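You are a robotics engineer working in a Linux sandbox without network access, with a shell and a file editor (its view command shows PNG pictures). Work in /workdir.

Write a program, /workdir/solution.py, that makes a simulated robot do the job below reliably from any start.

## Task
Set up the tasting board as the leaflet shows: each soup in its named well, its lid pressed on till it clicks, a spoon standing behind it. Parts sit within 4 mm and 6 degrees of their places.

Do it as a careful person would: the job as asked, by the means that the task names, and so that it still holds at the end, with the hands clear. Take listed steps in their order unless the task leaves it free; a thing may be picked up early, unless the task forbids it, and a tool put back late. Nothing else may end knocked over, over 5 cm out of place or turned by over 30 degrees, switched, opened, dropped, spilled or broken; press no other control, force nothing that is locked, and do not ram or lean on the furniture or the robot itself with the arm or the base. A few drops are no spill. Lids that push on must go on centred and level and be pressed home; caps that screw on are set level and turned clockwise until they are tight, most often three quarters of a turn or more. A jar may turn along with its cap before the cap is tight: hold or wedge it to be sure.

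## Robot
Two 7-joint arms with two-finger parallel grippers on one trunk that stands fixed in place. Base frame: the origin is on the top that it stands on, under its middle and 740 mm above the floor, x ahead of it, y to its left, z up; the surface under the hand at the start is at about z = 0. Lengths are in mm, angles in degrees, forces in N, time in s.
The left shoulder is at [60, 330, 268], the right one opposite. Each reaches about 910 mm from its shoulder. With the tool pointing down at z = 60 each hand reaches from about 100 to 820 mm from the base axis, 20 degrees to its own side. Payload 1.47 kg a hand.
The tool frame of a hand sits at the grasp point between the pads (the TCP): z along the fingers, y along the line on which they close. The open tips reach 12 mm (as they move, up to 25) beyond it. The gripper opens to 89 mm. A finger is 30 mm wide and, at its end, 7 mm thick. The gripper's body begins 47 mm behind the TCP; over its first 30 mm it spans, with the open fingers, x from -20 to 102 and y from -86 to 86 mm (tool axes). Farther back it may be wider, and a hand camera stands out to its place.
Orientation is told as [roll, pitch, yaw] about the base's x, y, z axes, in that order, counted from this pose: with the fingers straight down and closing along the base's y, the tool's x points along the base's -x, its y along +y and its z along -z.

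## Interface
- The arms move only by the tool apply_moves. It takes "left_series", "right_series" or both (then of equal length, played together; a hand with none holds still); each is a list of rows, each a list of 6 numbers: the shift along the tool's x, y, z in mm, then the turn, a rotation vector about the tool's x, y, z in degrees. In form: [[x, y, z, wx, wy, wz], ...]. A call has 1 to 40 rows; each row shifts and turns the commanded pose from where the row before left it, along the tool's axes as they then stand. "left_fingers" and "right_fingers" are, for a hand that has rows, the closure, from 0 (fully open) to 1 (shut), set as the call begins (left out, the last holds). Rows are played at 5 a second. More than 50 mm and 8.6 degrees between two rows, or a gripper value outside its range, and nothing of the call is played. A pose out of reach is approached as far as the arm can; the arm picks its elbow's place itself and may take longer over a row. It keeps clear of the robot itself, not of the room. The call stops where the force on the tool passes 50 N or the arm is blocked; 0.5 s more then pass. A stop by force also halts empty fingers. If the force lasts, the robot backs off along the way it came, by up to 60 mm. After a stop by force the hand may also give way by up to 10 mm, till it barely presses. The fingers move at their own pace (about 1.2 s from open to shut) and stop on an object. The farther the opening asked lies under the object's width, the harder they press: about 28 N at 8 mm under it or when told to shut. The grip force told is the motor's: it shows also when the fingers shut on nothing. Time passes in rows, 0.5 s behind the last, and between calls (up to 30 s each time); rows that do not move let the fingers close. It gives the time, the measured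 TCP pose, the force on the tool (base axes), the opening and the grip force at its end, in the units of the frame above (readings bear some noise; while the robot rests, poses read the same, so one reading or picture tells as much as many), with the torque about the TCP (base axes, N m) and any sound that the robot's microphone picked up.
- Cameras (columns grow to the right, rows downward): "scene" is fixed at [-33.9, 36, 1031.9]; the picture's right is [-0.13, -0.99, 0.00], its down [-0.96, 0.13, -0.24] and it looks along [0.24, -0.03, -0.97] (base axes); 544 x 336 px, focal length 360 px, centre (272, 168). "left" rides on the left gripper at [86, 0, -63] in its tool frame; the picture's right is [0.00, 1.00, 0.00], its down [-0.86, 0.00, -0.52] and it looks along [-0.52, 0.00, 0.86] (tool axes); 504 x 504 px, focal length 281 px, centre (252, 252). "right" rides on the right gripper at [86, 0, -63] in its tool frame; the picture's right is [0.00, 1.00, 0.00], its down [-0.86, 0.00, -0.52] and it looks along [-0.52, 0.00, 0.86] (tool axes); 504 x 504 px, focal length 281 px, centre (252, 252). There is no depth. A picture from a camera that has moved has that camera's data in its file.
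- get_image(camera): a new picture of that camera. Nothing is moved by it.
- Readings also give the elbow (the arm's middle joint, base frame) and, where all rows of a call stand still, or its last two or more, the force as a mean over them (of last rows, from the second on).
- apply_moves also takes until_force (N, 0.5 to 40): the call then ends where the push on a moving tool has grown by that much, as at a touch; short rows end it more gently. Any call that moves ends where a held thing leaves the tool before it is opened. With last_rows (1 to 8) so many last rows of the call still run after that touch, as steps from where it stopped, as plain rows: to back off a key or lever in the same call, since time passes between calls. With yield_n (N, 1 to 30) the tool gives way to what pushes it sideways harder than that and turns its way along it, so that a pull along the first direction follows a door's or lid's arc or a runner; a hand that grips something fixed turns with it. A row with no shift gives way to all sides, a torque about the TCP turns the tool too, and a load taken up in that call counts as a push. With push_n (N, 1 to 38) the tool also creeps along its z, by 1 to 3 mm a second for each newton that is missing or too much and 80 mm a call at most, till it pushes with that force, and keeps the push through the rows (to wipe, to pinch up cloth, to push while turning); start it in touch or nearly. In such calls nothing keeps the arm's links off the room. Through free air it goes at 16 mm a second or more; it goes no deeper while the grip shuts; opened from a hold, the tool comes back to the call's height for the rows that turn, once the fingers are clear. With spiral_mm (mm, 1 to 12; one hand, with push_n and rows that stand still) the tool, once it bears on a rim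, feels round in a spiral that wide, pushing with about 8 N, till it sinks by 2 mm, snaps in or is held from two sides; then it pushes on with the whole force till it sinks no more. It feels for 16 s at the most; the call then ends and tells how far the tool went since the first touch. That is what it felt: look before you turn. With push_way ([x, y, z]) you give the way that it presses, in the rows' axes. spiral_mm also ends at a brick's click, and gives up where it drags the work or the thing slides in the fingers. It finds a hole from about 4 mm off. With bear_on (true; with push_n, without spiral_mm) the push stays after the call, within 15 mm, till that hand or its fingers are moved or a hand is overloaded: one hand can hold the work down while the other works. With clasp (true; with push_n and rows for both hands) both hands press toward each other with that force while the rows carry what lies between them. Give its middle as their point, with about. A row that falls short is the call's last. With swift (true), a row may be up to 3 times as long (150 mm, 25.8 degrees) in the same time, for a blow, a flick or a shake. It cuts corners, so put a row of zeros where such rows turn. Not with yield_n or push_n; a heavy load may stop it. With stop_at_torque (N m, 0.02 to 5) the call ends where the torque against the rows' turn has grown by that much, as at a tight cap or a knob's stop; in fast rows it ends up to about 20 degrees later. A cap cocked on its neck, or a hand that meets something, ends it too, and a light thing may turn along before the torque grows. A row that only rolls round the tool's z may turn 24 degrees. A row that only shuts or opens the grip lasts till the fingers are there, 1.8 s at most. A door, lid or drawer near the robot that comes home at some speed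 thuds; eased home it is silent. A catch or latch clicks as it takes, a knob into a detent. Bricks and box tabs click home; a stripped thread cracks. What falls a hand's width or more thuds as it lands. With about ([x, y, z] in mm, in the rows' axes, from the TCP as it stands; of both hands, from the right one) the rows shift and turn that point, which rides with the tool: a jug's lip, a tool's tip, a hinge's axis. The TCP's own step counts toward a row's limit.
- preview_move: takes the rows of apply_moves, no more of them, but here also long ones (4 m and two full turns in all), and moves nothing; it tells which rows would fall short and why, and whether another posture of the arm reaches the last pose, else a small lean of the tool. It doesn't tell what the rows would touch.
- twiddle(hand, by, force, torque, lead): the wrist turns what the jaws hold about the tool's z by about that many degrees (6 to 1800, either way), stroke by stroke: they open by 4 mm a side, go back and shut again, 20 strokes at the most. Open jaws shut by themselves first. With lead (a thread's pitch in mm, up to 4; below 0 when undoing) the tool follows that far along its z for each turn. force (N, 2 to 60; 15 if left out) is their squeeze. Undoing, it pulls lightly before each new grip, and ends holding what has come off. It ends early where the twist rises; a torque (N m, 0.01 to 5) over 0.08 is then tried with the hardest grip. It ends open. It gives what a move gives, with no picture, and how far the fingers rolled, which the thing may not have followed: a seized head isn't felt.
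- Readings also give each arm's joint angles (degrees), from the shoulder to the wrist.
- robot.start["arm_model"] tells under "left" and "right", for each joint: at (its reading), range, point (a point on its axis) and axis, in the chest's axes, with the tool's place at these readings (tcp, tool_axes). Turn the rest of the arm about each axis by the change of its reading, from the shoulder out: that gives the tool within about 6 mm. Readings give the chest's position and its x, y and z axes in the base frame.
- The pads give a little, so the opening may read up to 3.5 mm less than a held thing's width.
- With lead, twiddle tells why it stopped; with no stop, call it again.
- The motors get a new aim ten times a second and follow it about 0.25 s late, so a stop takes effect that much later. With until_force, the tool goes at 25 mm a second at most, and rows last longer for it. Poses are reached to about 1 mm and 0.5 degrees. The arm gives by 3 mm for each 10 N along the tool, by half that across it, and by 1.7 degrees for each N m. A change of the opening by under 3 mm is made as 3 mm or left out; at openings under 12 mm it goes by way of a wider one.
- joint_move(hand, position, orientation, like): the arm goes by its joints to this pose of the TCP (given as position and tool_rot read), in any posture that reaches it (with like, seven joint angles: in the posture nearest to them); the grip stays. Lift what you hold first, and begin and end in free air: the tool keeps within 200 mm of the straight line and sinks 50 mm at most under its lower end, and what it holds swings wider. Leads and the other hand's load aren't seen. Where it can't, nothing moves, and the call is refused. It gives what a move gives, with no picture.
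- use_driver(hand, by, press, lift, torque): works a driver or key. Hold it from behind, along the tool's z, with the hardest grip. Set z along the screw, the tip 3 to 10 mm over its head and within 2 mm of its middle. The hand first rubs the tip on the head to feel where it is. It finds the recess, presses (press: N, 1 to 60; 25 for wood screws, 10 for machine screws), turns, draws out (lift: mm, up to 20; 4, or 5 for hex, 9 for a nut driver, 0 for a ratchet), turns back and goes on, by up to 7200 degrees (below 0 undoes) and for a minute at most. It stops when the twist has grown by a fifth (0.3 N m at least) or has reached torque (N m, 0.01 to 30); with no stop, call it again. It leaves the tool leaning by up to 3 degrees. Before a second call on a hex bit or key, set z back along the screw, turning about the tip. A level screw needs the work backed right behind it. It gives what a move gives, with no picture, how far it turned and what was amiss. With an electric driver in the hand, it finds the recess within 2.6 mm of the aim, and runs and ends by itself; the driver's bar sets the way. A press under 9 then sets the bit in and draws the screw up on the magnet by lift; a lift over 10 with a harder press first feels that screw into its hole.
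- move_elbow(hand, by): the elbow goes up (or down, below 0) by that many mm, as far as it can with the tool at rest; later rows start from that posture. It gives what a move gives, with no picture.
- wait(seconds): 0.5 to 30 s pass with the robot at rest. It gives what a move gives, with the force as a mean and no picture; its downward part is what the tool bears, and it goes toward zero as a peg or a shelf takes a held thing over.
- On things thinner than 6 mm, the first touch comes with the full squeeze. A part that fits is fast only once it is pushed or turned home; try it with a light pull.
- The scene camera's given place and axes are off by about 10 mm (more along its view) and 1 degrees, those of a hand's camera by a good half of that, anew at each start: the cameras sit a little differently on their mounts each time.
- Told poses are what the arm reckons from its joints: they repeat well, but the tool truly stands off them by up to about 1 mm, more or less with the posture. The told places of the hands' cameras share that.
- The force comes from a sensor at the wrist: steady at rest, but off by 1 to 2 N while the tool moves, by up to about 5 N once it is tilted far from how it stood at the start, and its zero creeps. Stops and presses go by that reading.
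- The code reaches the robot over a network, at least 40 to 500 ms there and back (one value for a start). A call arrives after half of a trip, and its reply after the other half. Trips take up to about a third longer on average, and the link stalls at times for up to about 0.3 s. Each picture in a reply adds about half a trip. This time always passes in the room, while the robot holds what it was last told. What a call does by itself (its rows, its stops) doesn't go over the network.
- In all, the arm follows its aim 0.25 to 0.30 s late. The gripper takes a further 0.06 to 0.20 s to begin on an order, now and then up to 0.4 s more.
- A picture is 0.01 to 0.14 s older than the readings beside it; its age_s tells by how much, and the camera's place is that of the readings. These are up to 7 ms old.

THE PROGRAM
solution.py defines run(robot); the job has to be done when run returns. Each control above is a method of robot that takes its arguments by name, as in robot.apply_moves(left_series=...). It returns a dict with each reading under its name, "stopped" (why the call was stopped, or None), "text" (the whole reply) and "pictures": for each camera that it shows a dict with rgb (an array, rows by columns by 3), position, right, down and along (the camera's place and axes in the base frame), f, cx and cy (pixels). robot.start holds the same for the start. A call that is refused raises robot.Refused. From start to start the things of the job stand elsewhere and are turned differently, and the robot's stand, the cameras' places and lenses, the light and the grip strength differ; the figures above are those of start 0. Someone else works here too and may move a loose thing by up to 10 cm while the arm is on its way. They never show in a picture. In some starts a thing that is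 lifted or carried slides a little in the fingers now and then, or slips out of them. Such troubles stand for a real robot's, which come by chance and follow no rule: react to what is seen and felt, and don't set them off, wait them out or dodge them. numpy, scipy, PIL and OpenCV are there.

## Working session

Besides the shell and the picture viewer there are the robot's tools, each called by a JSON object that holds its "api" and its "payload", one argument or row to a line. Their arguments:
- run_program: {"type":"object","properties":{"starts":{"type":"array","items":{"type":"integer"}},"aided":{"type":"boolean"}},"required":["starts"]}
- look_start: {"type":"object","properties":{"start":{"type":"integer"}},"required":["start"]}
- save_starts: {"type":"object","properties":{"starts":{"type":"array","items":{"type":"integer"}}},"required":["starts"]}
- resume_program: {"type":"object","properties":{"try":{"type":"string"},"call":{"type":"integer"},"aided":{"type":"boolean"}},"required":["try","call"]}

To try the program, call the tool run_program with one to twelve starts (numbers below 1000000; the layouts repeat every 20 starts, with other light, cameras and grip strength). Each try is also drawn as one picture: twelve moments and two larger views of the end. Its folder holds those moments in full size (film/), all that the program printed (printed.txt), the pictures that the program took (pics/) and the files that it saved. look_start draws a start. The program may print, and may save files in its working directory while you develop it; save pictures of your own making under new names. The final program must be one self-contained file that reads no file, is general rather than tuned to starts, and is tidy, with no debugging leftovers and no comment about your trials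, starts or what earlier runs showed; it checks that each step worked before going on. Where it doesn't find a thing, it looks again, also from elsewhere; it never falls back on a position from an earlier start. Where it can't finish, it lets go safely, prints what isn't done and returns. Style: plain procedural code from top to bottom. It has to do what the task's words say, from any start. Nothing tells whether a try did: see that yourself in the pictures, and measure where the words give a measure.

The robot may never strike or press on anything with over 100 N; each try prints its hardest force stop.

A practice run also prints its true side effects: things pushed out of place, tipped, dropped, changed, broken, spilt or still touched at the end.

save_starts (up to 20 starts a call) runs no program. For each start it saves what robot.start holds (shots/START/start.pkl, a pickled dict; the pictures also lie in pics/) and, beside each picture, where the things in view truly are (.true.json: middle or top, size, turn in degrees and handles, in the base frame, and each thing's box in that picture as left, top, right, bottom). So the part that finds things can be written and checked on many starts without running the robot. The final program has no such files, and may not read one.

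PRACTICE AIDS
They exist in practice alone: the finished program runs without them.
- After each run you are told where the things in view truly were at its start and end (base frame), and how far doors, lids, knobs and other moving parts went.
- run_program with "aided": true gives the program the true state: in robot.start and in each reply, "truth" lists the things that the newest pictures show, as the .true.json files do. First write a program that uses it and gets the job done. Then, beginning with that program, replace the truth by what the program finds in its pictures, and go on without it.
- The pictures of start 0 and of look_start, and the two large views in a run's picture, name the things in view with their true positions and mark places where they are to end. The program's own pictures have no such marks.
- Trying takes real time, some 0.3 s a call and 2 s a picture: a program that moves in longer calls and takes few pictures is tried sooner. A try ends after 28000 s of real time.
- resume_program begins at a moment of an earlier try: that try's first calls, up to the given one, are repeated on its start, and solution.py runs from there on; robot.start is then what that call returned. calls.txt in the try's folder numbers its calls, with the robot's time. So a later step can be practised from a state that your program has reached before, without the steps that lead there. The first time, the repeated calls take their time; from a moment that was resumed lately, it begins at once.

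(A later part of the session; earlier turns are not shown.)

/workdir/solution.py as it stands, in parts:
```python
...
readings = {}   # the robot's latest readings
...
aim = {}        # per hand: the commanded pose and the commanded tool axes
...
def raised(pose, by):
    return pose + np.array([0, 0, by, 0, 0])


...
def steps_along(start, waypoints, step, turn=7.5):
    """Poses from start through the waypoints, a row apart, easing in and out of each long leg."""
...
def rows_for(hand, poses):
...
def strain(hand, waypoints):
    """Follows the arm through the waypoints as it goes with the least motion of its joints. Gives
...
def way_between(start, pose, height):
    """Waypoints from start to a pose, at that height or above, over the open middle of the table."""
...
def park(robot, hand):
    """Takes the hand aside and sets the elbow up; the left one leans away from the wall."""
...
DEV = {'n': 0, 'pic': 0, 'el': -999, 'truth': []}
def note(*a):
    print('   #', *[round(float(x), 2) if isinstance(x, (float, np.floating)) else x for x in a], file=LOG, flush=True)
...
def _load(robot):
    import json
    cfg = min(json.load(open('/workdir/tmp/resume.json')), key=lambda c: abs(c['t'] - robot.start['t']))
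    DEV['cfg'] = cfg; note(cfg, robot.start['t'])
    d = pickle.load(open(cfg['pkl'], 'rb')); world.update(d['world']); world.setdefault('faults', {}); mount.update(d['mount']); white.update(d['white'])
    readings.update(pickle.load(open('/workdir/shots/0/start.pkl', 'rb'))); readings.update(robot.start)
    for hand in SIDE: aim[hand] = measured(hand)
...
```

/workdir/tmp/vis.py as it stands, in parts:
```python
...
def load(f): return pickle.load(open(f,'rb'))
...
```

```bash
cd /workdir && cat src/d_plan.py src/z_dev.py; cat build.sh; cat tmp/x7.py; ls runs | tail -30
```

```text
# ---------------------------------------------------------------- choosing grips and ways

def fixtures():
    """The robot's stands, the side wall and the stock at the back, as upright posts (x, y, radius, height)."""
    middle = world["middle"]
    posts = [(*shoulder[:2], 55, 500) for shoulder in SHOULDER.values()] + [(15, 0, 55, 500)]
    posts += [(x, middle[1] + TABLE_HALF + 100, 100, 500) for x in range(0, 800, 50)]
    return posts + [(middle[0] + TABLE_BACK + 50, middle[1] + y, 50, 120) for y in range(-TABLE_HALF, TABLE_HALF, 40)]


def obstacles():
    """All that stands on the table, as such posts."""
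    posts = fixtures()
    posts += [(*placed(world["leaflet"], [x, y, 0])[:2], 12, 1.75 * x + 10)
              for x in range(10, 170, 20) for y in range(-200, 201, 20)]
    posts += [(*on_board(x, y, 0)[:2], 18, BOARD_TOP) for x in (-47, 47) for y in range(-150, 151, 25)]
    posts += [(*cup[:2], 26, cup[2] + 1) for cup in world["cups"].values()]
    posts += [(*lid[:2], 28, lid[2] + 7) for lid in world["lids"]]
    for kind, y in world["done"]:
        posts.append((*target_of(kind, y)[:2], *{"cup": (26, 54), "lid": (28, 63), "spoon": (9, 100)}[kind]))
    if world["block"] is not None:
        posts += [(*in_block(y)[:2], 26, BLOCK_TOP) for y in BLOCK_YS] + [(*in_block(y)[:2], 9, 97) for y in world["spoons"]]
    return np.array(posts, float)


def target_of(kind, y):
    return on_board(HOLE_X if kind == "spoon" else 0, y, KINDS[kind]["to"])


def hand_points(width, back):
    """Points all over the hand, up to that far behind the TCP, in tool axes."""
    points = np.vstack([list(product(*(np.linspace(low, high, int((high - low) / 28) + 2) for low, high in box.T)))
                        for box in hand_boxes(width)])
    return points[points[:, 2] > -back]


def with_hand(poses, points):
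    return np.einsum("nij,pj->npi", tool_axes(poses), points) + poses[:, None, :3]


def tightness(poses, width, spot=None):
    """A cost for how near the hand at each pose comes to all but the thing at the spot."""
    points, posts = with_hand(poses, hand_points(width, 200)), obstacles()
    if spot is not None:
        distances = np.hypot(*(posts[:, :2] - spot[:2]).T)
        posts = posts[(distances > 12) & (distances < 300)]
    least = np.full(len(poses), 30.0)
    for x, y, radius, height in posts:
        beside, over = np.hypot(points[..., 0] - x, points[..., 1] - y) - radius, points[..., 2] - height
        least = np.minimum(least, np.maximum(beside, over).min(axis=1))
    return 0.1 * (30 - least) ** 2


def folding(hand, poses):
    """A cost for how tightly the arm folds on its way down to each pose."""
    span = np.minimum(arm_span(hand, poses), arm_span(hand, raised(poses, 55)))
    return 2 * np.maximum(165 - span, 0) if hand == "left" else 0.5 * np.maximum(150 - span, 0)


def mistrust(poses):
    """A cost for poses like those in which a grip has failed."""
    return sum(25 * (np.abs(poses - missed) < [20, 20, 20, 3, 14]).all(axis=1) for missed in world["missed"])


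def grip_poses(kind, spot, pitch, yaws):
    """Poses of the hand with a thing at that spot between its fingers."""
    poses = np.array([[*spot[:2], spot[2] + KINDS[kind]["above"], pitch, yaw] for yaw in yaws])
    if kind == "lid":
        poses[:, 2] += 14 * abs(np.sin(np.radians(pitch))) - 24 * (1 - np.cos(np.radians(pitch)))
        poses[:, :3] -= 14 * tool_axes(poses)[..., 2] * [1, 1, 0]
    return poses


def ranked_grips(kind, spots, target):
    """Ways to take one of the things at these spots to the target, the best first: the hand, the
    spot, and the hand's poses at both ends. Upright is best; near a shoulder the hand has to lean."""
    grips, usual = [], "left" if kind == "cup" else "right"
    pitches = {"cup": (0, -8, -16, -24, -32, 12), "lid": (0, -6, -12, -18), "spoon": (0, 10, 20, -10)}[kind]
    turns = np.arange(-360, 361, 180.0) + 90 if kind == "spoon" else np.arange(-360, 361, 15.0)
    for pitch, hand, spot in product(pitches, SIDE, spots):
        picks, puts = (grip_poses(kind, end, pitch, turns + (kind == "spoon") * end[4]) for end in (spot, target))
        picks = picks[within_reach(hand, picks) & within_reach(hand, raised(picks, 70))]
        puts = puts[within_reach(hand, puts) & within_reach(hand, raised(puts, 60))
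                    & (within_reach(hand, puts * [1, 1, 1, 0, 1]) | (kind != "lid"))]
        if not len(picks) or not len(puts):
            continue
        pick_costs, put_costs = (tightness(poses, KINDS[kind]["open"], end) + 0.02 * np.abs(winding(hand, poses) - 140)
                                 for poses, end in ((picks, spot), (puts, target)))
        pick_costs += folding(hand, picks) + mistrust(picks)
        swing = puts[None, :, 4] - picks[:, None, 4]
        costs = abs(pitch) + 20 * (hand != usual) + pick_costs[:, None] + put_costs + 0.03 * np.abs(swing)
        if kind == "spoon":
            costs[np.cos(np.radians(swing - target[4] + spot[4])) < 0] = np.inf
        grips += [(row.min(), hand, spot, pick, puts[row.argmin()]) for pick, row in zip(picks, costs) if row.min() < np.inf]
    return [grip[1:] for grip in sorted(grips, key=lambda grip: grip[0])]


def choose_grip(robot, kind, spots, target):
    """The best grip that the arm can really get to and carry through."""
    grips = ranked_grips(kind, spots, target)
    for count, allowed in ((8, EASY), (40, EASY), (100, CRAMPED)):
        for hand, spot, pick, put in grips[:count]:
            park(robot, OTHER[hand])
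            way = way_between(aim[hand][0], raised(pick, 55), 150) + [pick] + way_between(pick, put, 120)
            if can_follow(robot, hand, way, allowed):
                return hand, spot, pick, put
        for hand in SIDE:
            park(robot, hand)
    raise Stuck(f"no hand can take the {kind} to its place")


def low_ways(hand, kind, held, end):
    """Ways for the held thing to the end pose, the best first. They keep it low and over bare
    table, where a fall does least harm, and pass over other things only if need be."""
    start, size, posts = aim[hand][0], KINDS[kind], obstacles()
    underside = held + [0, 0, -size["depth"]] @ tool_axes(end)
    points = np.vstack([underside, hand_points(size["width"], 50)])
    margins, headroom = np.vstack([[size["radius"] + 10, SLIDE_ROOM]] + [[13, 9]] * (len(points) - 1)).T[..., None]
    low, high = np.minimum(start, end)[:2] - 100, np.maximum(start, end)[:2] + 101
    posts = posts[(posts[:, 3] < 200) & (posts[:, :2] > low - 140).all(axis=1) & (posts[:, :2] < high + 140).all(axis=1)]
    ways = []
    for via in product(np.arange(low[0], high[0], 45), np.arange(low[1], high[1], 45)):
        first, second = gap(start, via), gap(via, end)
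        corners = np.array([start, np.r_[via, 0, start[3:] + (end - start)[3:] * first / (first + second)], end])
        marks = np.linspace(0, first + second, int(max((first + second) / 16, abs(end[4] - start[4]) / 7)) + 2)
        poses = np.array([np.interp(marks, [0, first, first + second], part) for part in corners.T]).T * [1, 1, 0, 1, 1]
        spread = with_hand(poses, points)
        near = np.hypot(spread[..., :1] - posts[:, 0], spread[..., 1:2] - posts[:, 1]) < posts[:, 2] + margins
        floor = CARRY_HEIGHT - spread[:, 0, 2]
        needs = np.clip(np.where(near, posts[:, 3] + headroom - spread[..., 2:], 0).max(axis=(1, 2)), floor, floor + 100)
        poses[:, 2] = (needs - 1.5 * np.maximum(np.abs(marks - marks[:, None]) - 20, 0)).max(axis=1)
        if within_reach(hand, poses[2:-2]).all():
            risk = 1 + (poses[:, 2] - floor) / 10 + 3 * over_board(spread[:, 0], 30)
            ways.append((risk.mean() * (first + second), np.vstack([poses, end])))
    return [way for _, way in sorted(ways, key=lambda way: way[0])]


def roomiest(robot, hand, poses, costs, width, spot=None):
    """Of these poses, the one that the arm can come down to with most room at least cost, or None."""
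    usable = np.flatnonzero(within_reach(hand, poses) & within_reach(hand, raised(poses, 60)))
    costs = costs + folding(hand, poses) + mistrust(poses)
    usable = usable[np.argsort(costs[usable])[:200]]
    usable = usable[np.argsort(costs[usable] + tightness(poses[usable], width, spot))]
    for count, allowed in TRIALS:
        for pose in poses[usable[:count]]:
            if can_follow(robot, hand, way_between(aim[hand][0], pose, 170), allowed):
                return pose
    return None


def free_places(hand, pitch):
    """Poses at that pitch with the hand down on the bare table in front, and what each costs."""
    spots = np.array([(x, world["middle"][1] + y, 0, pitch, 0) for x in range(170, 460, 35) for y in range(-420, 421, 40)], float)
    spots[:, 2] -= with_hand(spots[:1], hand_points(0, 200))[..., 2].min()
    posts = obstacles()
    room = (np.linalg.norm(spots[:, None, :2] - posts[:, :2], axis=2) - posts[:, 2]).min(axis=1) * ~over_board(spots)
    best = np.argsort(-room)[:max(10, (room > 60).sum())]
    poses = np.array([np.r_[spot[:4], bearing(hand, spot) + SIDE[hand] * turn] for spot in spots[best] for turn in range(60, 301, 30)])
    way, out = (np.linalg.norm(poses[:, :2] - place[:2], axis=1) for place in (aim[hand][0], SHOULDER[hand]))
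    costs = 0.05 * way + 0.3 * np.maximum(300 - out, 0) + 0.05 * np.abs(winding(hand, poses) - 180)
    return poses, costs + np.repeat(np.maximum(100 - room[best], 0), 9)


def nearer_hand(spot):
    return "left" if spot[1] > 0 else "right"


def fallen_grips(kind, thing, target):
    """Ways to take a fallen thing across its axis, the best first: the hand, its pose, the pitch
    at which it would then hold the thing upright, and whether it could go straight on to the target.
    Near the ground the pads take the thing with a corner."""
    grips, width = [], 2 * KINDS[kind]["radius"]
    turns = np.array([(0, 0, 0, pitch, thing[4] + turn) for pitch in range(-30, 71, 10) for turn in range(-540, 541, 10)])
    turns = turns[np.abs(tool_axes(turns)[..., 1] @ turned(thing)[:, 2]) < (0.1 if kind == "spoon" else 0.27)]
    axes = tool_axes(turns)
    up = turned(thing)[:, 2] @ axes
    upright = np.degrees(np.arctan2(up[:, 0], -up[:, 2]))
    corner = np.einsum("nij,nj->ni", axes, np.outer(np.sign(turns[:, 3]), [-15, 0, 0]) + [0, 0, 15])
    points = np.vstack([hand_points(width, 200), hand_points(width + 16, 200)])
    for rank, along in enumerate(FALLEN_GRIPS[kind]):
        poses = np.c_[placed(thing, [0, 0, along]) - (points[:, 2].max() - 15) * axes[..., 2], turns[:, 3:]]
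        part = clearance(with_hand(poses, points[points[:, 2] > 0]), 1).min(axis=1) / corner[:, 2]
        poses[:, :3] -= np.clip(part, 0.3, 0.85 if kind == "spoon" else 0.6)[:, None] * corner
        costs = 0.5 * tightness(poses, width + 16, thing) + 0.2 * np.abs(poses[:, 3]) + 60 * np.abs(up[:, 1]) + 5 * rank
        costs += 20 * np.clip(-1.5 - clearance(with_hand(poses, points), 1).min(axis=1), 0, 10) + mistrust(poses)
        if kind != "spoon":
            costs += 0.2 * np.abs(upright) + 2 * np.abs(upright - np.clip(upright, *PUT_PITCHES[kind]))
        for hand in SIDE:
            usable = within_reach(hand, poses) & within_reach(hand, raised(poses, 90))
            extra = 0.03 * np.abs(winding(hand, poses) - 180) + 0.02 * gap(thing, SHOULDER[hand]) + folding(hand, poses)
            direct = (kind == "spoon" and rank == 0 and hand == nearer_hand(target)) & (np.abs(upright) < 33)
            grips += [(costs[n] + extra[n] - 60 * direct[n], hand, poses[n], upright[n], direct[n]) for n in np.flatnonzero(usable)]
    return [grip[1:] for grip in sorted(grips, key=lambda grip: grip[0])]


def choose_fallen_grip(robot, kind, thing, target):
    """The best grip on a fallen thing that the arm can really get to."""
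    grips = fallen_grips(kind, thing, target)
    for count, allowed in TRIALS[1:]:
        for hand, pick, upright, direct in grips[:count]:
            park(robot, OTHER[hand])
            if can_follow(robot, hand, way_between(aim[hand][0], raised(pick, 70), 150) + [pick], allowed):
                return hand, pick, upright, direct
    raise Stuck(f"no hand can get at the fallen {kind}")




# ---- development wrapper
import pickle, time, traceback
np.set_printoptions(precision=1, suppress=True, linewidth=200)
LOG = open('log.txt', 'w')
DEV = {'n': 0, 'pic': 0, 'el': -999, 'truth': []}
def note(*a):
    print('   #', *[round(float(x), 2) if isinstance(x, (float, np.floating)) else x for x in a], file=LOG, flush=True)
def _near(r, h):
    p = readings[h + '_position']
    T = [t for t in r.get('truth') or [] if gap(t['centre'], p) < 30 and 'board' not in t['name'] and 'block' not in t['name']]
    return ' | '.join(f"{t['name'].split()[0] if 'soup' in t['name'] else t['name'].split()[1]} d{(np.array(t['centre']) - p).round(1).tolist()} z{t['foot_top_z']} yaw{t['yaw']} tilt{t['tilt']}" for t in T)
def _tilt(y):
    return ['T%d Y%d' % (t['tilt'], t['yaw'] + 90) + str((np.array(t['centre'][:2]) - [b['centre'][:2] for b in DEV['truth'] if b['name'] == 'tasting board'][0] - [50, y]).tolist()) for t in DEV['truth'] if t['name'] == 'tasting spoon' and gap(t['centre'], target_of('spoon', y)) < 20]
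def _true(kind, p):
    T = [t for t in DEV['truth'] if {'cup': 'soup', 'lid': 'lid', 'spoon': 'tasting spoon'}[kind] in t['name']]
    return [(np.array(t['centre']) - p[:3], t['tilt']) for t in sorted(T, key=lambda t: gap(t['centre'], p))[:1]]
def _load(robot):
    import json
    cfg = min(json.load(open('/workdir/tmp/resume.json')), key=lambda c: abs(c['t'] - robot.start['t']))
    DEV['cfg'] = cfg; note(cfg, robot.start['t'])
    d = pickle.load(open(cfg['pkl'], 'rb')); world.update(d['world']); world.setdefault('faults', {}); mount.update(d['mount']); white.update(d['white'])
    readings.update(pickle.load(open('/workdir/shots/0/start.pkl', 'rb'))); readings.update(robot.start)
    for hand in SIDE: aim[hand] = measured(hand)
class Proxy:
    def __init__(s, robot): s.r = robot; s.start = robot.start; s.Refused = robot.Refused
    def __getattr__(s, name):
        def call(**k):
            if DEV['n'] > 900: raise SystemError('too many calls')
            r = getattr(s.r, name)(**k); DEV['n'] += 1
            h = k.get('hand') or k.get('camera') or ('left' if 'left_series' in k else 'right')
            if name == 'get_image':
                DEV['pic'] += 1; DEV['truth'] = r.get('truth') or []
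                pickle.dump({'pic': r['pictures'][h], 'r': {a: b for a, b in readings.items() if a not in ('pictures', 'arm_model', 'truth')}, 'truth': r.get('truth'), 'mount': dict(mount), 'white': dict(white), 'world': world, 'tag': DEV.get('tag')}, open(f"{h[0]}{DEV['n']:03d}.pkl", 'wb'))
                print(DEV['n'], h[0], 'PIC', _near(r, h), file=LOG, flush=True)
            elif name == 'preview_move':
                if 'fall short' in r['text']: print(DEV['n'], h[0], 'PREVIEW', r['text'][:150], file=LOG, flush=True)
            elif h + '_position' in r:
                DEV['el'] = max(DEV['el'], r['left_elbow'][1] - world['middle'][1])
                extra = [l[:170] for l in r['text'].split('\n') if not l.startswith(('left_', 'right_', 'chest', 't:', 'left joints', 'right joints', 'stops so', 'head'))]
                extra = ['TOUCH' if 'as much as was asked' in l else l for l in extra]
                print(DEV['n'], h[0], name[:5], {a: (round(b, 2) if isinstance(b, float) else b) for a, b in k.items() if 'series' not in a and a not in ('hand', 'position', 'orientation', 'like')} or '', r[h + '_position'], r[h + '_tool_rot'], 'F', r[h + '_ft_force'], 'w', r[h + '_gripper_width'], 'q', [round(a) for a in r[h + '_joint angles']], 't', r['t'], extra or '', file=LOG, flush=True)
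            return r
        return call
def _trace(name, tag=False):
    f = globals()[name]
    def g(*a, **k):
        args = [x for x in a if isinstance(x, (str, int))]
        if tag: DEV['tag'] = (name, *args); print('==', name, *args, file=LOG, flush=True)
        t0 = time.process_time(); r = f(*a, **k)
        if not tag: note(name, *args, '->', r, 'cpu', time.process_time() - t0)
        return r
    globals()[name] = g
for _n in ('serve', 'survey', 'meet_board', 'leave_cup', 'press_lid', 'set_spoon', 'fetch', 'deliver', 'straighten', 'put_aside', 'hunt', 'lift_fallen'): _trace(_n, True)
for _n in ('choose_grip', 'sight'): _trace(_n)
_run = run
def run(robot):
    try: _run(Proxy(robot))
    except Exception: traceback.print_exc(file=LOG); print(traceback.format_exc()[-400:])
    note('mount', mount, 'elbow-by', DEV['el'], world)
    print('elbow', round(DEV['el']), 'done', len(world['done']), world['faults'])
#!/bin/sh
cd /workdir
cat src/a_head.py src/b_motion.py src/c_vision.py src/c_stray.py src/d_plan.py src/e_job.py > solution.py
[ "$1" = final ] || cat src/z_dev.py >> solution.py
python3 -m py_compile solution.py && wc -l solution.py


def _recover(robot, kind, y, hand):
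    fallen = hunt(robot, kind, y, aim[hand][0])
    for _ in range(6):
        if fallen is None: return True
        hand, put, held = lift_fallen(robot, kind, y, fallen)
        last = aim[hand][0]
        set_fingers(robot, hand, max(readings[hand + "_gripper_width"], KINDS[kind]["open"])); rise(robot, hand, 180)
        fallen = hunt(robot, kind, y, last)
def _exp(robot):
    _load(robot); cfg = DEV['cfg']
    if 'flip' not in cfg:
        _recover(robot, 'lid', 40, cfg['hand'])
        serve(robot, 'lid', 40)
        return
    rng = np.random.default_rng(cfg['flip'])
    for y in WELL_YS:
        lid = world['lids'][rng.integers(len(world['lids']))]
        forget('lid', lid)
        grips = [g for g in fallen_grips('lid', lid, target_of('lid', y)) if g[1][3] >= 60]
        for hand, pick, _, _ in grips[:60]:
            park(robot, OTHER[hand])
            if can_follow(robot, hand, way_between(aim[hand][0], raised(pick, 70), 150) + [pick], CRAMPED): break
        else:
            world['lids'].append(lid); note('NO FLIP'); continue
        travel(robot, hand, raised(pick, 70), 150, width=73); move(robot, hand, [raised(pick, 30)], 10); lower(robot, hand, raised(pick, -2), 3, 2)
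        set_fingers(robot, hand, 48); rise(robot, hand, 100)
        poses, costs = free_places(hand, -50)
        put_aside(robot, hand, poses, costs + rng.uniform(0, 60, len(costs))); rise(robot, hand, 180)
        note('FLIPPED'); note('RECOVERED', _recover(robot, 'lid', y, hand))
_run = _exp
040_start30
040_start31
040_start32
040_start33
040_start34
040_start35
040_start36
040_start37
041_start35
042_start35
042_start38
042_start39
042_start40
042_start41
042_start42
042_start43
042_start44
043_start45
043_start46
043_start47
043_start48
043_start49
043_start50
043_start51
043_start52
043_start53
043_start54
044_start52
045_start52
046_start45
```

```bash
cd /workdir && grep -n "^[0-9]* l " runs/046_start45/log.txt | cut -c1-330 | head -40; grep -n "joint" runs/046_start45/log.txt | cut -c1-260 | head -20
```

```text
2:1 l apply  [367.4, -77.0, 260.1] [0.1, -8.1, 120.1] F [-0.8, 0.2, 0.3] w 63.6 q [16, 18, 44, 93, -12, 82, 2] t 188.0 
3:2 l joint  [350.2, 446.0, 330.1] [0.0, -0.1, 90.1] F [-0.8, 0.0, 0.7] w 63.6 q [-40, -34, 13, 130, 7, 83, -119] t 191.5 
90:78 l apply {'left_fingers': 0.18} [348.4, 446.1, 328.8] [-0.1, -0.4, 90.3] F [-0.4, 0.0, 0.4] w 63.6 q [50, -55, -43, 127, -35, 98, -73] t 359.3 ['the left forearm leant on something, up to 64 N', 'hardest press of base, trunk or arm so far: 57 N', 'stopped in row 1 (left hand): the arm was blocked (forearm on something outsi
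91:79 l apply  [350.3, 445.3, 330.1] [0.1, 0.1, 89.8] F [-0.4, 0.0, 0.3] w 63.6 q [50, -55, -43, 127, -34, 98, -74] t 360.5 ['hardest press of base, trunk or arm so far: 57 N']
92:80 l apply  [296.7, 210.9, 204.9] [0.5, 30.2, 99.4] F [-0.3, 0.1, 0.3] w 63.6 q [47, -68, -42, 168, -15, 56, -52] t 368.4 ['the left forearm leant on something, up to 132 N', 'hardest press of base, trunk or arm so far: 127 N', 'stopped in row 31 (left hand): the arm was blocked (forearm on something outside); the commanded p
93:81 l apply  [304.5, 247.3, 226.0] [0.0, 25.9, 97.4] F [-0.5, 0.3, 0.2] w 63.6 q [46, -67, -41, 161, -17, 66, -55] t 370.2 ['hardest press of base, trunk or arm so far: 127 N']
94:82 l apply {'until_force': 3} [305.2, 249.3, 227.0] [0.3, 25.8, 98.1] F [-0.9, -0.9, 1.7] w 63.6 q [48, -69, -43, 161, -19, 67, -52] t 372.8 ['the left forearm leant on something, up to 563 N', 'hardest press of base, trunk or arm so far: 560 N', 'stopped in row 2 (left hand): the arm was blocked (forearm on something outside
95:83 l apply  [305.2, 244.2, 229.3] [-0.1, 26.1, 97.1] F [-0.2, 0.1, 0.3] w 63.6 q [49, -69, -43, 161, -19, 66, -52] t 374.0 ['hardest press of base, trunk or arm so far: 560 N']
96:84 l apply {'left_fingers': 0.46} [305.1, 244.2, 228.9] [-0.5, 26.4, 96.9] F [-0.4, 0.2, 0.3] w 47.6 q [49, -70, -43, 161, -19, 66, -52] t 375.5 ['hardest press of base, trunk or arm so far: 560 N']
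98:85 l apply {'until_force': 3} [305.6, 245.1, 61.8] [-0.3, 26.4, 97.0] F [-0.5, 0.0, 0.5] w 47.6 q [53, -44, -75, 175, -36, 28, -64] t 383.4 ['hardest press of base, trunk or arm so far: 560 N']
99:86 l apply {'until_force': 3} [305.0, 245.2, 51.6] [-0.3, 26.4, 96.9] F [-0.3, 0.0, 0.7] w 47.6 q [56, -41, -78, 175, -36, 24, -65] t 385.0 ['hardest press of base, trunk or arm so far: 560 N']
100:87 l apply {'left_fingers': 0.22} [305.0, 245.2, 51.6] [-0.4, 26.4, 96.9] F [-0.2, 0.1, 0.7] w 69.7 q [56, -41, -78, 175, -36, 24, -65] t 386.5 ['hardest press of base, trunk or arm so far: 560 N']
101:88 l apply  [303.9, 245.9, 183.9] [-0.4, 26.3, 96.9] F [-0.4, 0.1, 0.1] w 69.7 q [46, -67, -48, 167, -23, 60, -56] t 388.8 ['hardest press of base, trunk or arm so far: 560 N']
104:89 l apply  [304.0, 247.1, 263.9] [-0.4, 26.4, 97.0] F [-0.4, -0.1, 0.3] w 69.7 q [50, -70, -39, 156, -16, 71, -51] t 390.8 ['the left forearm leant on something, up to 4 N', 'hardest press of base, trunk or arm so far: 560 N']
105:90 l joint  [350.2, 445.3, 330.1] [0.2, 0.1, 90.0] F [-0.4, 0.0, 0.3] w 69.7 q [-40, -34, 14, 130, 7, 84, -120] t 393.6 ['the left forearm leant on something, up to 6 N', 'hardest press of base, trunk or arm so far: 560 N']
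106:91 l apply {'left_fingers': 0.0} [367.7, 42.0, 220.7] [0.1, -0.2, 12.1] F [-0.6, 0.0, 0.5] w 88.8 q [-11, -14, 51, 127, 12, 62, -134] t 397.3 ['hardest press of base, trunk or arm so far: 560 N']
107:92 l PIC 
109:93 l apply {'left_fingers': 0.0} [303.8, 249.2, 180.1] [0.0, 0.0, 36.7] F [-0.6, -0.2, 0.4] w 88.8 q [-10, -47, 27, 160, 21, 66, -144] t 400.4 ['hardest press of base, trunk or arm so far: 560 N']
110:94 l PIC 
111:95 l apply {'left_fingers': 0.0} [304.6, 248.6, 180.4] [-0.2, -0.2, 121.7] F [-0.3, -0.2, 0.7] w 88.8 q [-30, -57, 43, 158, 36, 74, -72] t 404.7 ['hardest press of base, trunk or arm so far: 560 N']
112:96 l PIC 
113:97 l apply {'left_fingers': 0.0} [304.5, 248.2, 180.2] [-0.2, -0.1, -153.5] F [-0.6, 0.0, 0.5] w 88.8 q [-46, -72, 52, 155, 48, 88, -1] t 409.0 ['hardest press of base, trunk or arm so far: 560 N']
114:98 l PIC 
115:99 l apply {'left_fingers': 0.0} [304.2, 248.4, 180.0] [-0.1, 0.1, -73.6] F [-0.4, 0.0, 0.5] w 88.8 q [-49, -75, 53, 155, 50, 91, 77] t 413.1 ['hardest press of base, trunk or arm so far: 560 N']
116:100 l PIC 
118:101 l apply {'left_fingers': 0.0} [322.2, 158.9, 135.3] [-0.1, 0.2, -88.4] F [-0.4, 0.1, 0.6] w 88.8 q [-45, -72, 68, 150, 62, 85, 75] t 422.1 ['hardest press of base, trunk or arm so far: 560 N']
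119:102 l PIC 
120:103 l apply {'left_fingers': 0.0} [321.3, 159.2, 135.5] [-0.2, -0.1, -168.4] F [-0.3, 0.1, 0.6] w 88.8 q [-38, -58, 66, 151, 54, 73, 1] t 426.2 ['hardest press of base, trunk or arm so far: 560 N']
121:104 l PIC 
122:105 l apply {'left_fingers': 0.0} [321.4, 159.1, 135.5] [0.0, -0.1, 106.8] F [-0.2, 0.0, 0.6] w 88.8 q [-26, -43, 58, 153, 42, 60, -73] t 430.5 ['hardest press of base, trunk or arm so far: 560 N']
123:106 l PIC 
124:107 l apply {'left_fingers': 0.0} [321.8, 159.3, 135.4] [-0.1, 0.0, 21.8] F [-0.5, 0.1, 0.7] w 88.8 q [-10, -32, 44, 155, 28, 52, -147] t 434.9 ['hardest press of base, trunk or arm so far: 560 N']
125:108 l PIC 
127:109 l apply {'left_fingers': 0.0} [428.2, 246.2, 180.7] [0.2, 0.1, 41.8] F [-0.6, 0.3, 0.6] w 88.8 q [-29, -18, 40, 140, 14, 56, -137] t 439.5 ['hardest press of base, trunk or arm so far: 560 N']
128:110 l PIC 
129:111 l apply {'left_fingers': 0.0} [428.1, 246.2, 180.5] [0.0, -0.2, 127.0] F [-0.4, 0.1, 0.8] w 88.8 q [-46, -25, 55, 139, 24, 59, -60] t 444.2 ['hardest press of base, trunk or arm so far: 560 N']
130:112 l PIC 
131:113 l apply {'left_fingers': 0.0} [428.4, 246.0, 180.6] [-0.1, -0.1, -148.1] F [-0.2, 0.1, 0.8] w 88.8 q [-62, -40, 66, 137, 39, 67, 13] t 448.9 ['hardest press of base, trunk or arm so far: 560 N']
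132:114 l PIC 
133:115 l apply {'left_fingers': 0.0} [427.9, 246.0, 181.0] [0.1, 0.2, -68.1] F [-0.3, 0.3, 0.7] w 88.8 q [-71, -57, 69, 136, 52, 79, 83] t 453.5 ['hardest press of base, trunk or arm so far: 560 N']
3:2 l joint  [350.2, 446.0, 330.1] [0.0, -0.1, 90.1] F [-0.8, 0.0, 0.7] w 63.6 q [-40, -34, 13, 130, 7, 83, -119] t 191.5 
11:10 r PREVIEW right hand would fall short: row 2, 3, 4 (row 2: joint 2, 4 at its end (1 is at the shoulder); short by 5.0 mm and 19.0 degrees; another posture of th
42:35 r PREVIEW right hand would fall short: row 4, 5, 6, 7, 8 (row 4: joint 4 at its end (1 is at the shoulder); short by 5.0 mm and 26.0 degrees; another posture of
43:36 r PREVIEW right hand would fall short: row 4, 5, 6, 7, 8, 9 (row 4: joint 4 at its end (1 is at the shoulder); short by 2.0 mm and 11.0 degrees; another posture
44:37 r PREVIEW right hand would fall short: row 4, 5, 6, 7 (row 4: joint 4 at its end (1 is at the shoulder); short by 2.0 mm and 13.0 degrees; another posture of th
45:38 r PREVIEW right hand would fall short: row 4, 5, 6, 7 (row 4: joint 2, 4 at its end (1 is at the shoulder); short by 3.0 mm and 14.0 degrees; another posture of
46:39 r PREVIEW right hand would fall short: row 4, 5, 6 (row 4: joint 2, 4 at its end (1 is at the shoulder); short by 3.0 mm and 16.0 degrees; another posture of th
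47:40 r PREVIEW right hand would fall short: row 5, 6 (row 5: joint 2, 4 at its end (1 is at the shoulder); short by 5.0 mm and 37.0 degrees; another posture of the a
89:76 r joint  [349.9, -354.3, 329.9] [-0.1, 0.2, -89.9] F [0.0, 0.0, -0.1] w 88.8 q [-3, -37, -1, 132, -1, 84, -94] t 355.4 
105:90 l joint  [350.2, 445.3, 330.1] [0.2, 0.1, 90.0] F [-0.4, 0.0, 0.3] w 69.7 q [-40, -34, 14, 130, 7, 84, -120] t 393.6 ['the left forearm leant on something, up to 6 N', 'hardest press of base, trunk or arm so far: 560 N']
175:150 l joint  [350.0, 445.8, 330.2] [-0.1, 0.1, 90.3] F [-0.1, 0.1, 0.5] w 88.8 q [-40, -34, 13, 130, 8, 83, -120] t 553.0 ['hardest press of base, trunk or arm so far: 560 N']
219:188 r joint  [349.5, -354.4, 330.3] [-0.2, 0.2, -90.0] F [-0.2, -0.1, -0.4] w 88.5 q [-3, -37, -1, 132, -1, 84, -94] t 635.1 ['hardest press of base, trunk or arm so far: 560 N']
281:241 r PREVIEW right hand would fall short: row 4, 5, 6, 7, 8 (row 4: joint 4 at its end (1 is at the shoulder); short by 0.0 mm and 7.0 degrees; another posture of 
282:242 r PREVIEW right hand would fall short: row 4, 5, 6, 7, 8 (row 4: joint 2, 4 at its end (1 is at the shoulder); short by 1.0 mm and 3.0 degrees; another posture 
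284:244 r joint  [349.5, -354.5, 330.3] [0.0, 0.1, -90.1] F [-0.4, 0.1, 0.0] w 88.5 q [-3, -37, -1, 133, -1, 84, -94] t 767.3 ['hardest press of base, trunk or arm so far: 560 N']
305:263 r joint  [350.1, -354.6, 330.3] [0.1, -0.2, -90.2] F [-0.2, -0.1, 0.0] w 88.8 q [-3, -37, -1, 133, -1, 84, -94] t 815.7 ['hardest press of base, trunk or arm so far: 560 N']
484:420 r joint  [349.7, -354.0, 329.7] [-0.2, 0.0, -90.1] F [-0.8, 0.4, -0.1] w 88.8 q [-2, -37, -2, 132, -1, 84, -94] t 1215.8 ['hardest press of base, trunk or arm so far: 560 N']
495:430 r joint  [349.5, -354.5, 330.5] [0.0, 0.2, -90.1] F [-0.7, 0.4, 0.1] w 88.8 q [-2, -37, -2, 132, -1, 84, -94] t 1245.5 ['hardest press of base, trunk or arm so far: 560 N']
628:546 r joint  [350.0, -355.0, 329.6] [-0.1, 0.1, -90.2] F [-0.6, 0.5, 0.0] w 88.8 q [-3, -37, -1, 132, -1, 84, -94] t 1531.4 ['hardest press of base, trunk or arm so far: 560 N']
753:655 r joint  [350.2, -354.7, 330.1] [-0.1, 0.1, -89.8] F [0.0, 0.9, -0.1] w 88.8 q [-3, -37, -1, 132, -1, 84, -94] t 1794.8 ['hardest press of base, trunk or arm so far: 560 N']
```

```bash
cd /workdir && grep -n "joint" runs/043_start45/log.txt | cut -c1-260 | head -20; cat tmp/resume.json; sed -n 95,104p runs/043_start45/calls.txt | cut -c1-200
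```

```text
2:1 l joint  [350.1, 399.7, 329.8] [0.2, 0.1, 90.0] F [0.0, -0.2, 0.0] w 88.8 q [-32, -36, 13, 131, 8, 84, -112] t 2.6 
5:4 l joint  [349.5, 445.7, 330.5] [0.2, 0.2, 90.0] F [-0.2, 0.2, 0.1] w 88.8 q [-40, -34, 13, 130, 7, 84, -120] t 7.5 
18:15 r joint  [349.6, -354.7, 330.3] [0.0, 0.2, -89.9] F [0.2, 0.4, -0.1] w 88.8 q [-3, -37, -1, 132, -1, 84, -94] t 29.1 
143:101 l joint  [349.6, 445.8, 330.2] [0.1, 0.0, 90.1] F [-0.4, 0.0, 0.4] w 63.6 q [-40, -34, 13, 130, 7, 84, -120] t 191.8 
251:179 r joint  [350.2, -354.9, 330.1] [0.2, 0.2, -89.9] F [0.2, 0.2, -0.3] w 43.7 q [-3, -37, -1, 133, -1, 84, -94] t 332.2 
458:329 r joint  [349.6, -354.8, 329.9] [0.4, 0.2, -90.1] F [-0.5, -0.1, -0.3] w 36.1 q [-3, -37, -1, 133, -1, 84, -94] t 584.5 
[{"pkl": "/workdir/runs/016_start6/r107.pkl", "t": 192.2, "kind": "lid", "seed": 2}, {"pkl": "/workdir/runs/016_start17/r104.pkl", "t": 147.5, "kind": "lid", "seed": 3}, {"pkl": "/workdir/runs/016_start15/l034.pkl", "t": 59.1, "kind": "cup", "seed": 4}, {"pkl": "/workdir/runs/016_start0/l031.pkl", "t": 49.4, "kind": "cup", "seed": 5}, {"pkl": "/workdir/runs/016_start10/r210.pkl", "t": 328.5, "kind": "spoon", "seed": 6}, {"pkl": "/workdir/runs/016_start15/r207.pkl", "t": 307.7, "kind": "spoon", "seed": 7}, {"pkl": "/workdir/runs/016_start10/r109.pkl", "t": 171.2, "kind": "lid", "seed": 1}, {"pkl": "/workdir/runs/027_start15/r303.pkl", "t": 812.0, "kind": "spoon"}, {"pkl": "/workdir/runs/038_start15/r307.pkl", "t": 448.1, "kind": "spoon", "seed": 1}, {"pkl": "/workdir/runs/040_start35/l155.pkl", "t": 254.5, "kind": "cup"}, {"pkl": "/workdir/runs/043_start52/r224.pkl", "t": 366.8, "hand": "right"}, {"pkl": "/workdir/runs/043_start52/r273.pkl", "t": 441.7, "hand": "right"}, {"pkl": "/workdir/runs/043_start52/l407.pkl", "t": 730.7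, "hand": "left"}, {"pkl": "/workdir/runs/043_start45/r104.pkl", "t": 184.7, "flip": 1}, {"pkl": "/workdir/runs/042_start40/r108.pkl", "t": 154.4, "flip": 2}]95 179.5 s apply_moves
96 181.1 s apply_moves
97 182.6 s apply_moves
98 184.3 s apply_moves
99 184.7 s get_image
100 188.2 s apply_moves
101 191.8 s joint_move
102 192.1 s preview_move
103 194.9 s apply_moves
104 195.2 s get_image
```

```bash
cd /workdir && python3 - <<'E'
import pickle,glob,re
fs=sorted(glob.glob('runs/046_start45/[lr]*.pkl'),key=lambda f:int(re.findall(r'(\d+)\.pkl',f)[0]))
for f in fs[:70]:
    d=pickle.load(open(f,'rb'))['r']
    print(f[-8:],d['t'],[round(a) for a in d['left_joint angles']],d['left_position'])
E
sed -n 84,91p runs/046_start45/log.txt | cut -c1-700
```

```text
r018.pkl 228.0 [-40, -34, 13, 130, 7, 83, -119] [350.2, 446.0, 330.1]
r020.pkl 232.0 [-40, -34, 13, 130, 7, 83, -119] [350.4, 445.7, 330.1]
r022.pkl 236.1 [-40, -34, 13, 130, 7, 83, -119] [350.3, 445.8, 330.1]
r024.pkl 240.4 [-40, -34, 13, 130, 7, 83, -119] [350.3, 445.8, 330.1]
r026.pkl 244.8 [-40, -34, 13, 130, 7, 83, -119] [350.3, 445.8, 330.1]
r028.pkl 252.2 [-40, -34, 13, 130, 7, 83, -119] [350.3, 445.8, 330.1]
r030.pkl 256.5 [-40, -34, 13, 130, 7, 83, -119] [350.3, 445.8, 330.1]
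r032.pkl 260.8 [-40, -34, 13, 130, 7, 83, -119] [350.3, 445.8, 330.1]
r034.pkl 264.9 [-40, -34, 13, 130, 7, 83, -119] [350.3, 445.8, 330.1]
r058.pkl 308.1 [-40, -34, 13, 130, 7, 83, -119] [350.1, 446.0, 330.0]
r060.pkl 312.0 [-40, -34, 13, 130, 7, 83, -119] [350.4, 445.7, 330.1]
r062.pkl 316.1 [-40, -34, 13, 130, 7, 83, -119] [350.3, 445.8, 330.1]
r064.pkl 320.4 [-40, -34, 13, 130, 7, 83, -119] [350.3, 445.8, 330.1]
r066.pkl 324.7 [-40, -34, 13, 130, 7, 83, -119] [350.3, 445.8, 330.1]
r068.pkl 331.7 [-40, -34, 13, 130, 7, 83, -119] [350.3, 445.8, 330.1]
r070.pkl 336.0 [-40, -34, 13, 130, 7, 83, -119] [350.3, 445.8, 330.1]
r072.pkl 340.3 [-40, -34, 13, 130, 7, 83, -119] [350.3, 445.8, 330.1]
r074.pkl 344.4 [-40, -34, 13, 130, 7, 83, -119] [350.3, 445.8, 330.1]
l092.pkl 397.3 [-11, -14, 51, 127, 12, 62, -134] [367.7, 42.0, 220.7]
l094.pkl 400.4 [-10, -47, 27, 160, 21, 66, -144] [303.8, 249.2, 180.1]
l096.pkl 404.7 [-30, -57, 43, 158, 36, 74, -72] [304.6, 248.6, 180.4]
l098.pkl 409.0 [-46, -72, 52, 155, 48, 88, -1] [304.5, 248.2, 180.2]
l100.pkl 413.1 [-49, -75, 53, 155, 50, 91, 77] [304.2, 248.4, 180.0]
l102.pkl 422.1 [-45, -72, 68, 150, 62, 85, 75] [322.2, 158.9, 135.3]
l104.pkl 426.2 [-38, -58, 66, 151, 54, 73, 1] [321.3, 159.2, 135.5]
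l106.pkl 430.5 [-26, -43, 58, 153, 42, 60, -73] [321.4, 159.1, 135.5]
l108.pkl 434.9 [-10, -32, 44, 155, 28, 52, -147] [321.8, 159.3, 135.4]
l110.pkl 439.5 [-29, -18, 40, 140, 14, 56, -137] [428.2, 246.2, 180.7]
l112.pkl 444.2 [-46, -25, 55, 139, 24, 59, -60] [428.1, 246.2, 180.5]
l114.pkl 448.9 [-62, -40, 66, 137, 39, 67, 13] [428.4, 246.0, 180.6]
l116.pkl 453.5 [-71, -57, 69, 136, 52, 79, 83] [427.9, 246.0, 181.0]
l118.pkl 460.4 [-70, -57, 79, 134, 59, 74, 82] [437.8, 190.8, 135.8]
l120.pkl 464.9 [-66, -39, 81, 136, 46, 62, 10] [437.8, 190.8, 135.6]
l122.pkl 470.4 [-57, -20, 75, 138, 25, 50, -59] [437.8, 191.1, 135.0]
l124.pkl 475.1 [-38, -9, 57, 139, 11, 46, -133] [438.1, 190.3, 134.6]
l126.pkl 482.0 [-52, -59, 16, 167, 14, 72, -139] [229.8, 446.0, 180.3]
l128.pkl 486.7 [-70, -66, 31, 166, 29, 78, -68] [230.3, 445.8, 180.1]
l130.pkl 491.4 [-86, -77, 42, 164, 41, 89, 3] [230.6, 445.9, 180.5]
l132.pkl 495.9 [-100, -90, 47, 162, 49, 102, 72] [230.5, 445.7, 180.1]
l134.pkl 506.5 [-5, -46, 57, 146, 40, 69, 91] [230.2, 45.4, 180.7]
l136.pkl 511.0 [8, -36, 47, 147, 29, 62, 21] [229.6, 46.9, 180.1]
l138.pkl 515.7 [23, -29, 34, 148, 19, 58, -56] [230.3, 46.5, 180.8]
l140.pkl 520.4 [38, -26, 20, 148, 10, 56, -134] [230.4, 46.6, 181.1]
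l142.pkl 528.2 [41, 8, 28, 125, -5, 48, -121] [231.1, -108.2, 135.3]
l144.pkl 533.0 [47, 7, 22, 125, -4, 48, -38] [231.2, -107.6, 135.9]
l146.pkl 537.9 [53, 7, 16, 125, -2, 48, 47] [231.2, -107.7, 135.5]
l148.pkl 542.4 [59, 7, 10, 125, -2, 48, 126] [231.3, -107.3, 135.2]
r169.pkl 589.3 [-40, -34, 13, 130, 7, 83, -119] [350.2, 445.7, 330.3]
r171.pkl 593.0 [-40, -34, 13, 130, 7, 83, -119] [350.3, 445.5, 330.3]
r173.pkl 597.3 [-40, -34, 13, 130, 7, 83, -119] [350.2, 445.6, 330.3]
r175.pkl 601.6 [-40, -34, 13, 130, 7, 83, -119] [350.2, 445.6, 330.3]
r177.pkl 605.7 [-40, -34, 13, 130, 7, 83, -119] [350.2, 445.6, 330.3]
r179.pkl 612.8 [-40, -34, 13, 130, 7, 83, -119] [350.2, 445.6, 330.3]
r181.pkl 616.9 [-40, -34, 13, 130, 7, 83, -119] [350.3, 445.6, 330.3]
r183.pkl 621.2 [-40, -34, 13, 130, 7, 83, -119] [350.2, 445.6, 330.3]
r185.pkl 625.5 [-40, -34, 13, 130, 7, 83, -119] [350.2, 445.6, 330.3]
r194.pkl 643.9 [52, -57, -43, 127, -36, 99, -72] [349.1, 445.9, 331.0]
r196.pkl 648.6 [52, -57, -43, 127, -36, 99, -72] [349.1, 445.9, 331.0]
r198.pkl 653.3 [52, -57, -43, 127, -36, 99, -72] [349.1, 445.9, 331.0]
r200.pkl 657.8 [52, -57, -43, 127, -36, 99, -72] [349.1, 445.9, 331.1]
r202.pkl 665.7 [52, -57, -43, 127, -36, 99, -72] [349.2, 445.9, 331.0]
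r204.pkl 671.1 [52, -57, -43, 127, -36, 99, -72] [349.1, 445.9, 331.0]
r206.pkl 675.8 [52, -57, -43, 127, -36, 99, -72] [349.1, 445.9, 331.1]
r208.pkl 680.5 [52, -57, -43, 127, -36, 99, -72] [349.1, 445.9, 331.1]
r210.pkl 685.8 [52, -57, -43, 127, -36, 99, -72] [349.1, 445.8, 331.1]
r212.pkl 690.5 [52, -57, -43, 127, -36, 99, -72] [349.2, 446.0, 331.0]
r214.pkl 695.2 [52, -57, -43, 127, -36, 99, -72] [349.3, 446.0, 331.0]
r216.pkl 699.7 [52, -57, -43, 127, -36, 99, -72] [349.3, 446.0, 331.0]
r218.pkl 707.8 [52, -57, -43, 127, -36, 99, -72] [349.1, 445.9, 331.0]
r220.pkl 711.9 [52, -57, -43, 127, -36, 99, -72] [349.2, 445.9, 331.0]
74 r PIC 
   # located [ 322.3 -387.9    7.3    0.9   38.3] 0.88
   # TRUE [(array([-0.3,  0.9,  1.7]), 0)]
   # RECOVERED True
75 r apply  [322.3, -354.1, 259.9] [0.1, 0.1, 49.8] F [-0.3, 0.0, -0.2] w 88.8 q [50, -59, -38, 145, -32, 88, 160] t 349.4 
76 r joint  [349.9, -354.3, 329.9] [-0.1, 0.2, -89.9] F [0.0, 0.0, -0.1] w 88.8 q [-3, -37, -1, 132, -1, 84, -94] t 355.4 
78 l apply {'left_fingers': 0.18} [348.4, 446.1, 328.8] [-0.1, -0.4, 90.3] F [-0.4, 0.0, 0.4] w 63.6 q [50, -55, -43, 127, -35, 98, -73] t 359.3 ['the left forearm leant on something, up to 64 N', 'hardest press of base, trunk or arm so far: 57 N', 'stopped in row 1 (left hand): the arm was blocked (forearm on something outside); the commanded pose is now the measured one']
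79 l apply  [350.3, 445.3, 330.1] [0.1, 0.1, 89.8] F [-0.4, 0.0, 0.3] w 63.6 q [50, -55, -43, 127, -34, 98, -74] t 360.5 ['hardest press of base, trunk or arm so far: 57 N']
```

```bash
cd /workdir && sed -n 215,226p runs/046_start45/log.txt | cut -c1-900; grep -n "" runs/046_start45/calls.txt | sed -n '170,180p'
```

```text
   # TRUE [(array([-0.1,  0.6, -2.4]), 180)]
== lift_fallen lid -40
186 r PREVIEW right hand would fall short: row 4, 5, 6, 7, 8 (row 4: the arm would meet the robot's body; short by 2.0 mm and 32.0 degrees; another posture of the a
187 r apply  [341.0, -301.6, 260.1] [0.1, 0.1, -52.2] F [0.0, 0.0, -0.4] w 88.5 q [118, 64, -135, 142, 39, 93, -164] t 630.8 ['hardest press of base, trunk or arm so far: 560 N']
188 r joint  [349.5, -354.4, 330.3] [-0.2, 0.2, -90.0] F [-0.2, -0.1, -0.4] w 88.5 q [-3, -37, -1, 132, -1, 84, -94] t 635.1 ['hardest press of base, trunk or arm so far: 560 N']
   # fallen grip left [ 336.2 -294.3   23.1   70.   123.6] -109.23
190 l apply {'left_fingers': 0.18} [349.9, 446.2, 329.4] [-0.3, -0.2, 90.7] F [-0.1, -0.2, 0.2] w 88.8 q [52, -57, -44, 127, -36, 99, -71] t 638.3 ['the left forearm leant on something, up to 75 N', 'hardest press of base, trunk or arm so far: 560 N', 'stopped in row 1 (left hand): the arm was blocked (forearm on something outside); the commanded pose is now the measured one']
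191 l apply  [349.0, 445.8, 331.1] [-0.3, -0.2, 89.9] F [-0.1, 0.3, 0.2] w 88.8 q [52, -57, -43, 127, -36, 99, -72] t 639.4 ['the left forearm leant on something, up to 9 N', 'hardest press of base, trunk or arm so far: 560 N']
192 l apply {'left_fingers': 0.0} [349.2, 445.9, 331.1] [-0.3, -0.1, 89.9] F [-0.2, 0.5, 0.3] w 88.8 q [52, -57, -43, 127, -36, 99, -72] t 640.5 ['hardest press of base, trunk or arm so far: 560 N']
== hunt lid -40
193 r apply {'right_fingers': 0.0} [428.7, -154.1, 180.1] [0.2, -0.4, -29.4] F [0.0, 0.2, -0.3] w 88.5 q [18, -9, 7, 135, 1, 54, -126] t 643.9 ['hardest press of base, trunk or arm so far: 560 N']
194 r PIC 
170:170 340.3 s apply_moves
171:171 340.7 s get_image
172:172 344.4 s apply_moves
173:173 344.8 s get_image
174:174 349.4 s apply_moves
175:175 355.4 s joint_move
176:176 355.8 s preview_move
177:177 359.3 s apply_moves
178:178 360.5 s apply_moves
179:179 368.4 s apply_moves
180:180 370.2 s apply_moves
```

```bash
cd /workdir && cat tmp/res.py; cat > tmp/x8.py <<'E'


def _exp(robot):
    _load(robot); cfg = DEV['cfg']
    park(robot, 'right'); park(robot, 'left')
    for pick in ([336.2, -294.3, 23.1, 70, 123.6], [336.2, -194.3, 23.1, 70, 123.6], [336.2, -94.3, 23.1, 70, 123.6], [336, 0, 23, 70, 123.6], [336, 100, 23, 0, 90], [300, 200, 23, 70, 123.6]):
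        pick = np.array(pick)
        way = way_between(aim['left'][0], raised(pick, 70), 150) + [pick]
        r = robot.preview_move(**rows_for('left', steps_along(aim['left'][0], way, 300, 45)))
        note(pick, strain('left', way), {k: v for k, v in r.items() if k not in ('pictures', 'truth')})
        r = robot.preview_move(**rows_for('left', steps_along(aim['left'][0], way, 45)[:40]))
        note(r['text'])
    note(robot.start.get('arm_model'), readings['arm_model']['left'])
_run = _exp
E
./build.sh && cat tmp/x8.py >> solution.py
```

```text
# res.py run "marker" "kw" : registers a resume point (keyed by robot time); prints the call number
import sys,re,json,os
run,mark=sys.argv[1:3];n=0;pk=None
L=open(run+'/log.txt').read().split('\n')
i=[k for k,l in enumerate(L) if l.startswith(mark.split('#')[0])][int((mark+'#0').split('#')[1])]
for l in L[:i]:
    m=re.match(r'(\d+) ([lr]) (\w+)',l)
    if m: n=int(m[1])
for l in L[i:]:
    m=re.match(r'(\d+) ([lr]) PIC',l)
    if m: pk=f'/workdir/{run}/{m[2]}{int(m[1]):03d}.pkl';break
C=open(run+'/calls.txt').read().strip().split('\n')
last=max(int(m[1]) for m in (re.match(r'(\d+) ([lr]) (\w+)',l) for l in L) if m)
n+=len(C)-last
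t=float(C[n-1].split()[1])
cfg=dict(pkl=pk,t=t,**eval('dict(%s)'%(sys.argv[3] if len(sys.argv)>3 else '')))
F='/workdir/tmp/resume.json';all_=[c for c in (json.load(open(F)) if os.path.exists(F) else []) if c['pkl']!=pk]
json.dump(all_+[cfg],open(F,'w'));print(run.split('/')[-1],n,cfg)
1532 solution.py
```

{"api": "resume_program", "payload": {
  "try": "043_start45",
  "call": 99,
  "aided": true
}}

```text
start 45: the program ran to its end; ended at 196 s after 14 calls; force stops 0; side effects: none; picture: runs/047_start45/film.png
truly, at the start (base frame, mm): tomato soup sample middle [268.0, 285.0, 23.0], turned 123.0 degrees; split pea soup sample middle [447.0, 307.0, 23.0], turned 159.0 degrees; corn soup sample middle [422.0, 444.0, 23.0], turned 9.0 degrees; black bean soup sample middle [280.0, 382.0, 23.0], turned -34.0 degrees; tasting spoon middle [428.0, -200.0, 52.0], turned -84.0 degrees; tasting spoon middle [433.0, -243.0, 52.0], turned -84.0 degrees; tasting spoon middle [438.0, -287.0, 52.0], turned -84.0 degrees; tasting spoon middle [443.0, -331.0, 52.0], turned -84.0 degrees; dome lid middle [233.0, -108.0, 9.0], turned 77.0 degrees; dome lid middle [180.0, -285.0, 9.0], turned 76.0 degrees; dome lid middle [342.0, -205.0, 9.0], turned 116.0 degrees; dome lid middle [321.0, -307.0, 9.0], turned 72.0 degrees; spoon block middle [435.0, -265.0, 11.0], turned -84.0 degrees; tasting board middle [369.0, 42.0, 12.0], turned -90.0 degrees; leaflet middle [611.0, 27.0, 133.0], turned -94.0 degrees; spoon carton middle [683.0, -258.0, 58.0], turned -88.0 degrees
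truly, at the end (base frame, mm): tomato soup sample middle [367.0, 162.0, 32.0], turned -176.0 degrees; split pea soup sample middle [368.0, 83.0, 32.0], turned 160.0 degrees; corn soup sample middle [368.0, 3.0, 32.0], turned 8.0 degrees; black bean soup sample middle [368.0, -77.0, 32.0], turned -49.0 degrees; tasting spoon middle [428.0, -200.0, 52.0], turned -84.0 degrees; tasting spoon middle [433.0, -243.0, 52.0], turned -84.0 degrees; tasting spoon middle [438.0, -287.0, 52.0], turned -84.0 degrees; tasting spoon middle [443.0, -331.0, 52.0], turned -84.0 degrees; dome lid middle [233.0, -108.0, 9.0], turned 77.0 degrees; dome lid middle [180.0, -285.0, 9.0], turned 76.0 degrees; dome lid middle [342.0, -205.0, 9.0], turned 116.0 degrees; dome lid middle [321.0, -307.0, 9.0], turned 72.0 degrees; spoon block middle [435.0, -265.0, 11.0], turned -84.0 degrees; napkin carton middle [677.0, 462.0, 58.0], turned -92.0 degrees; spoon carton middle [677.0, -378.0, 58.0], turned -89.0 degrees; spoon carton middle [677.0, -318.0, 58.0], turned -91.0 degrees
elbow 214 done 4 {}
```

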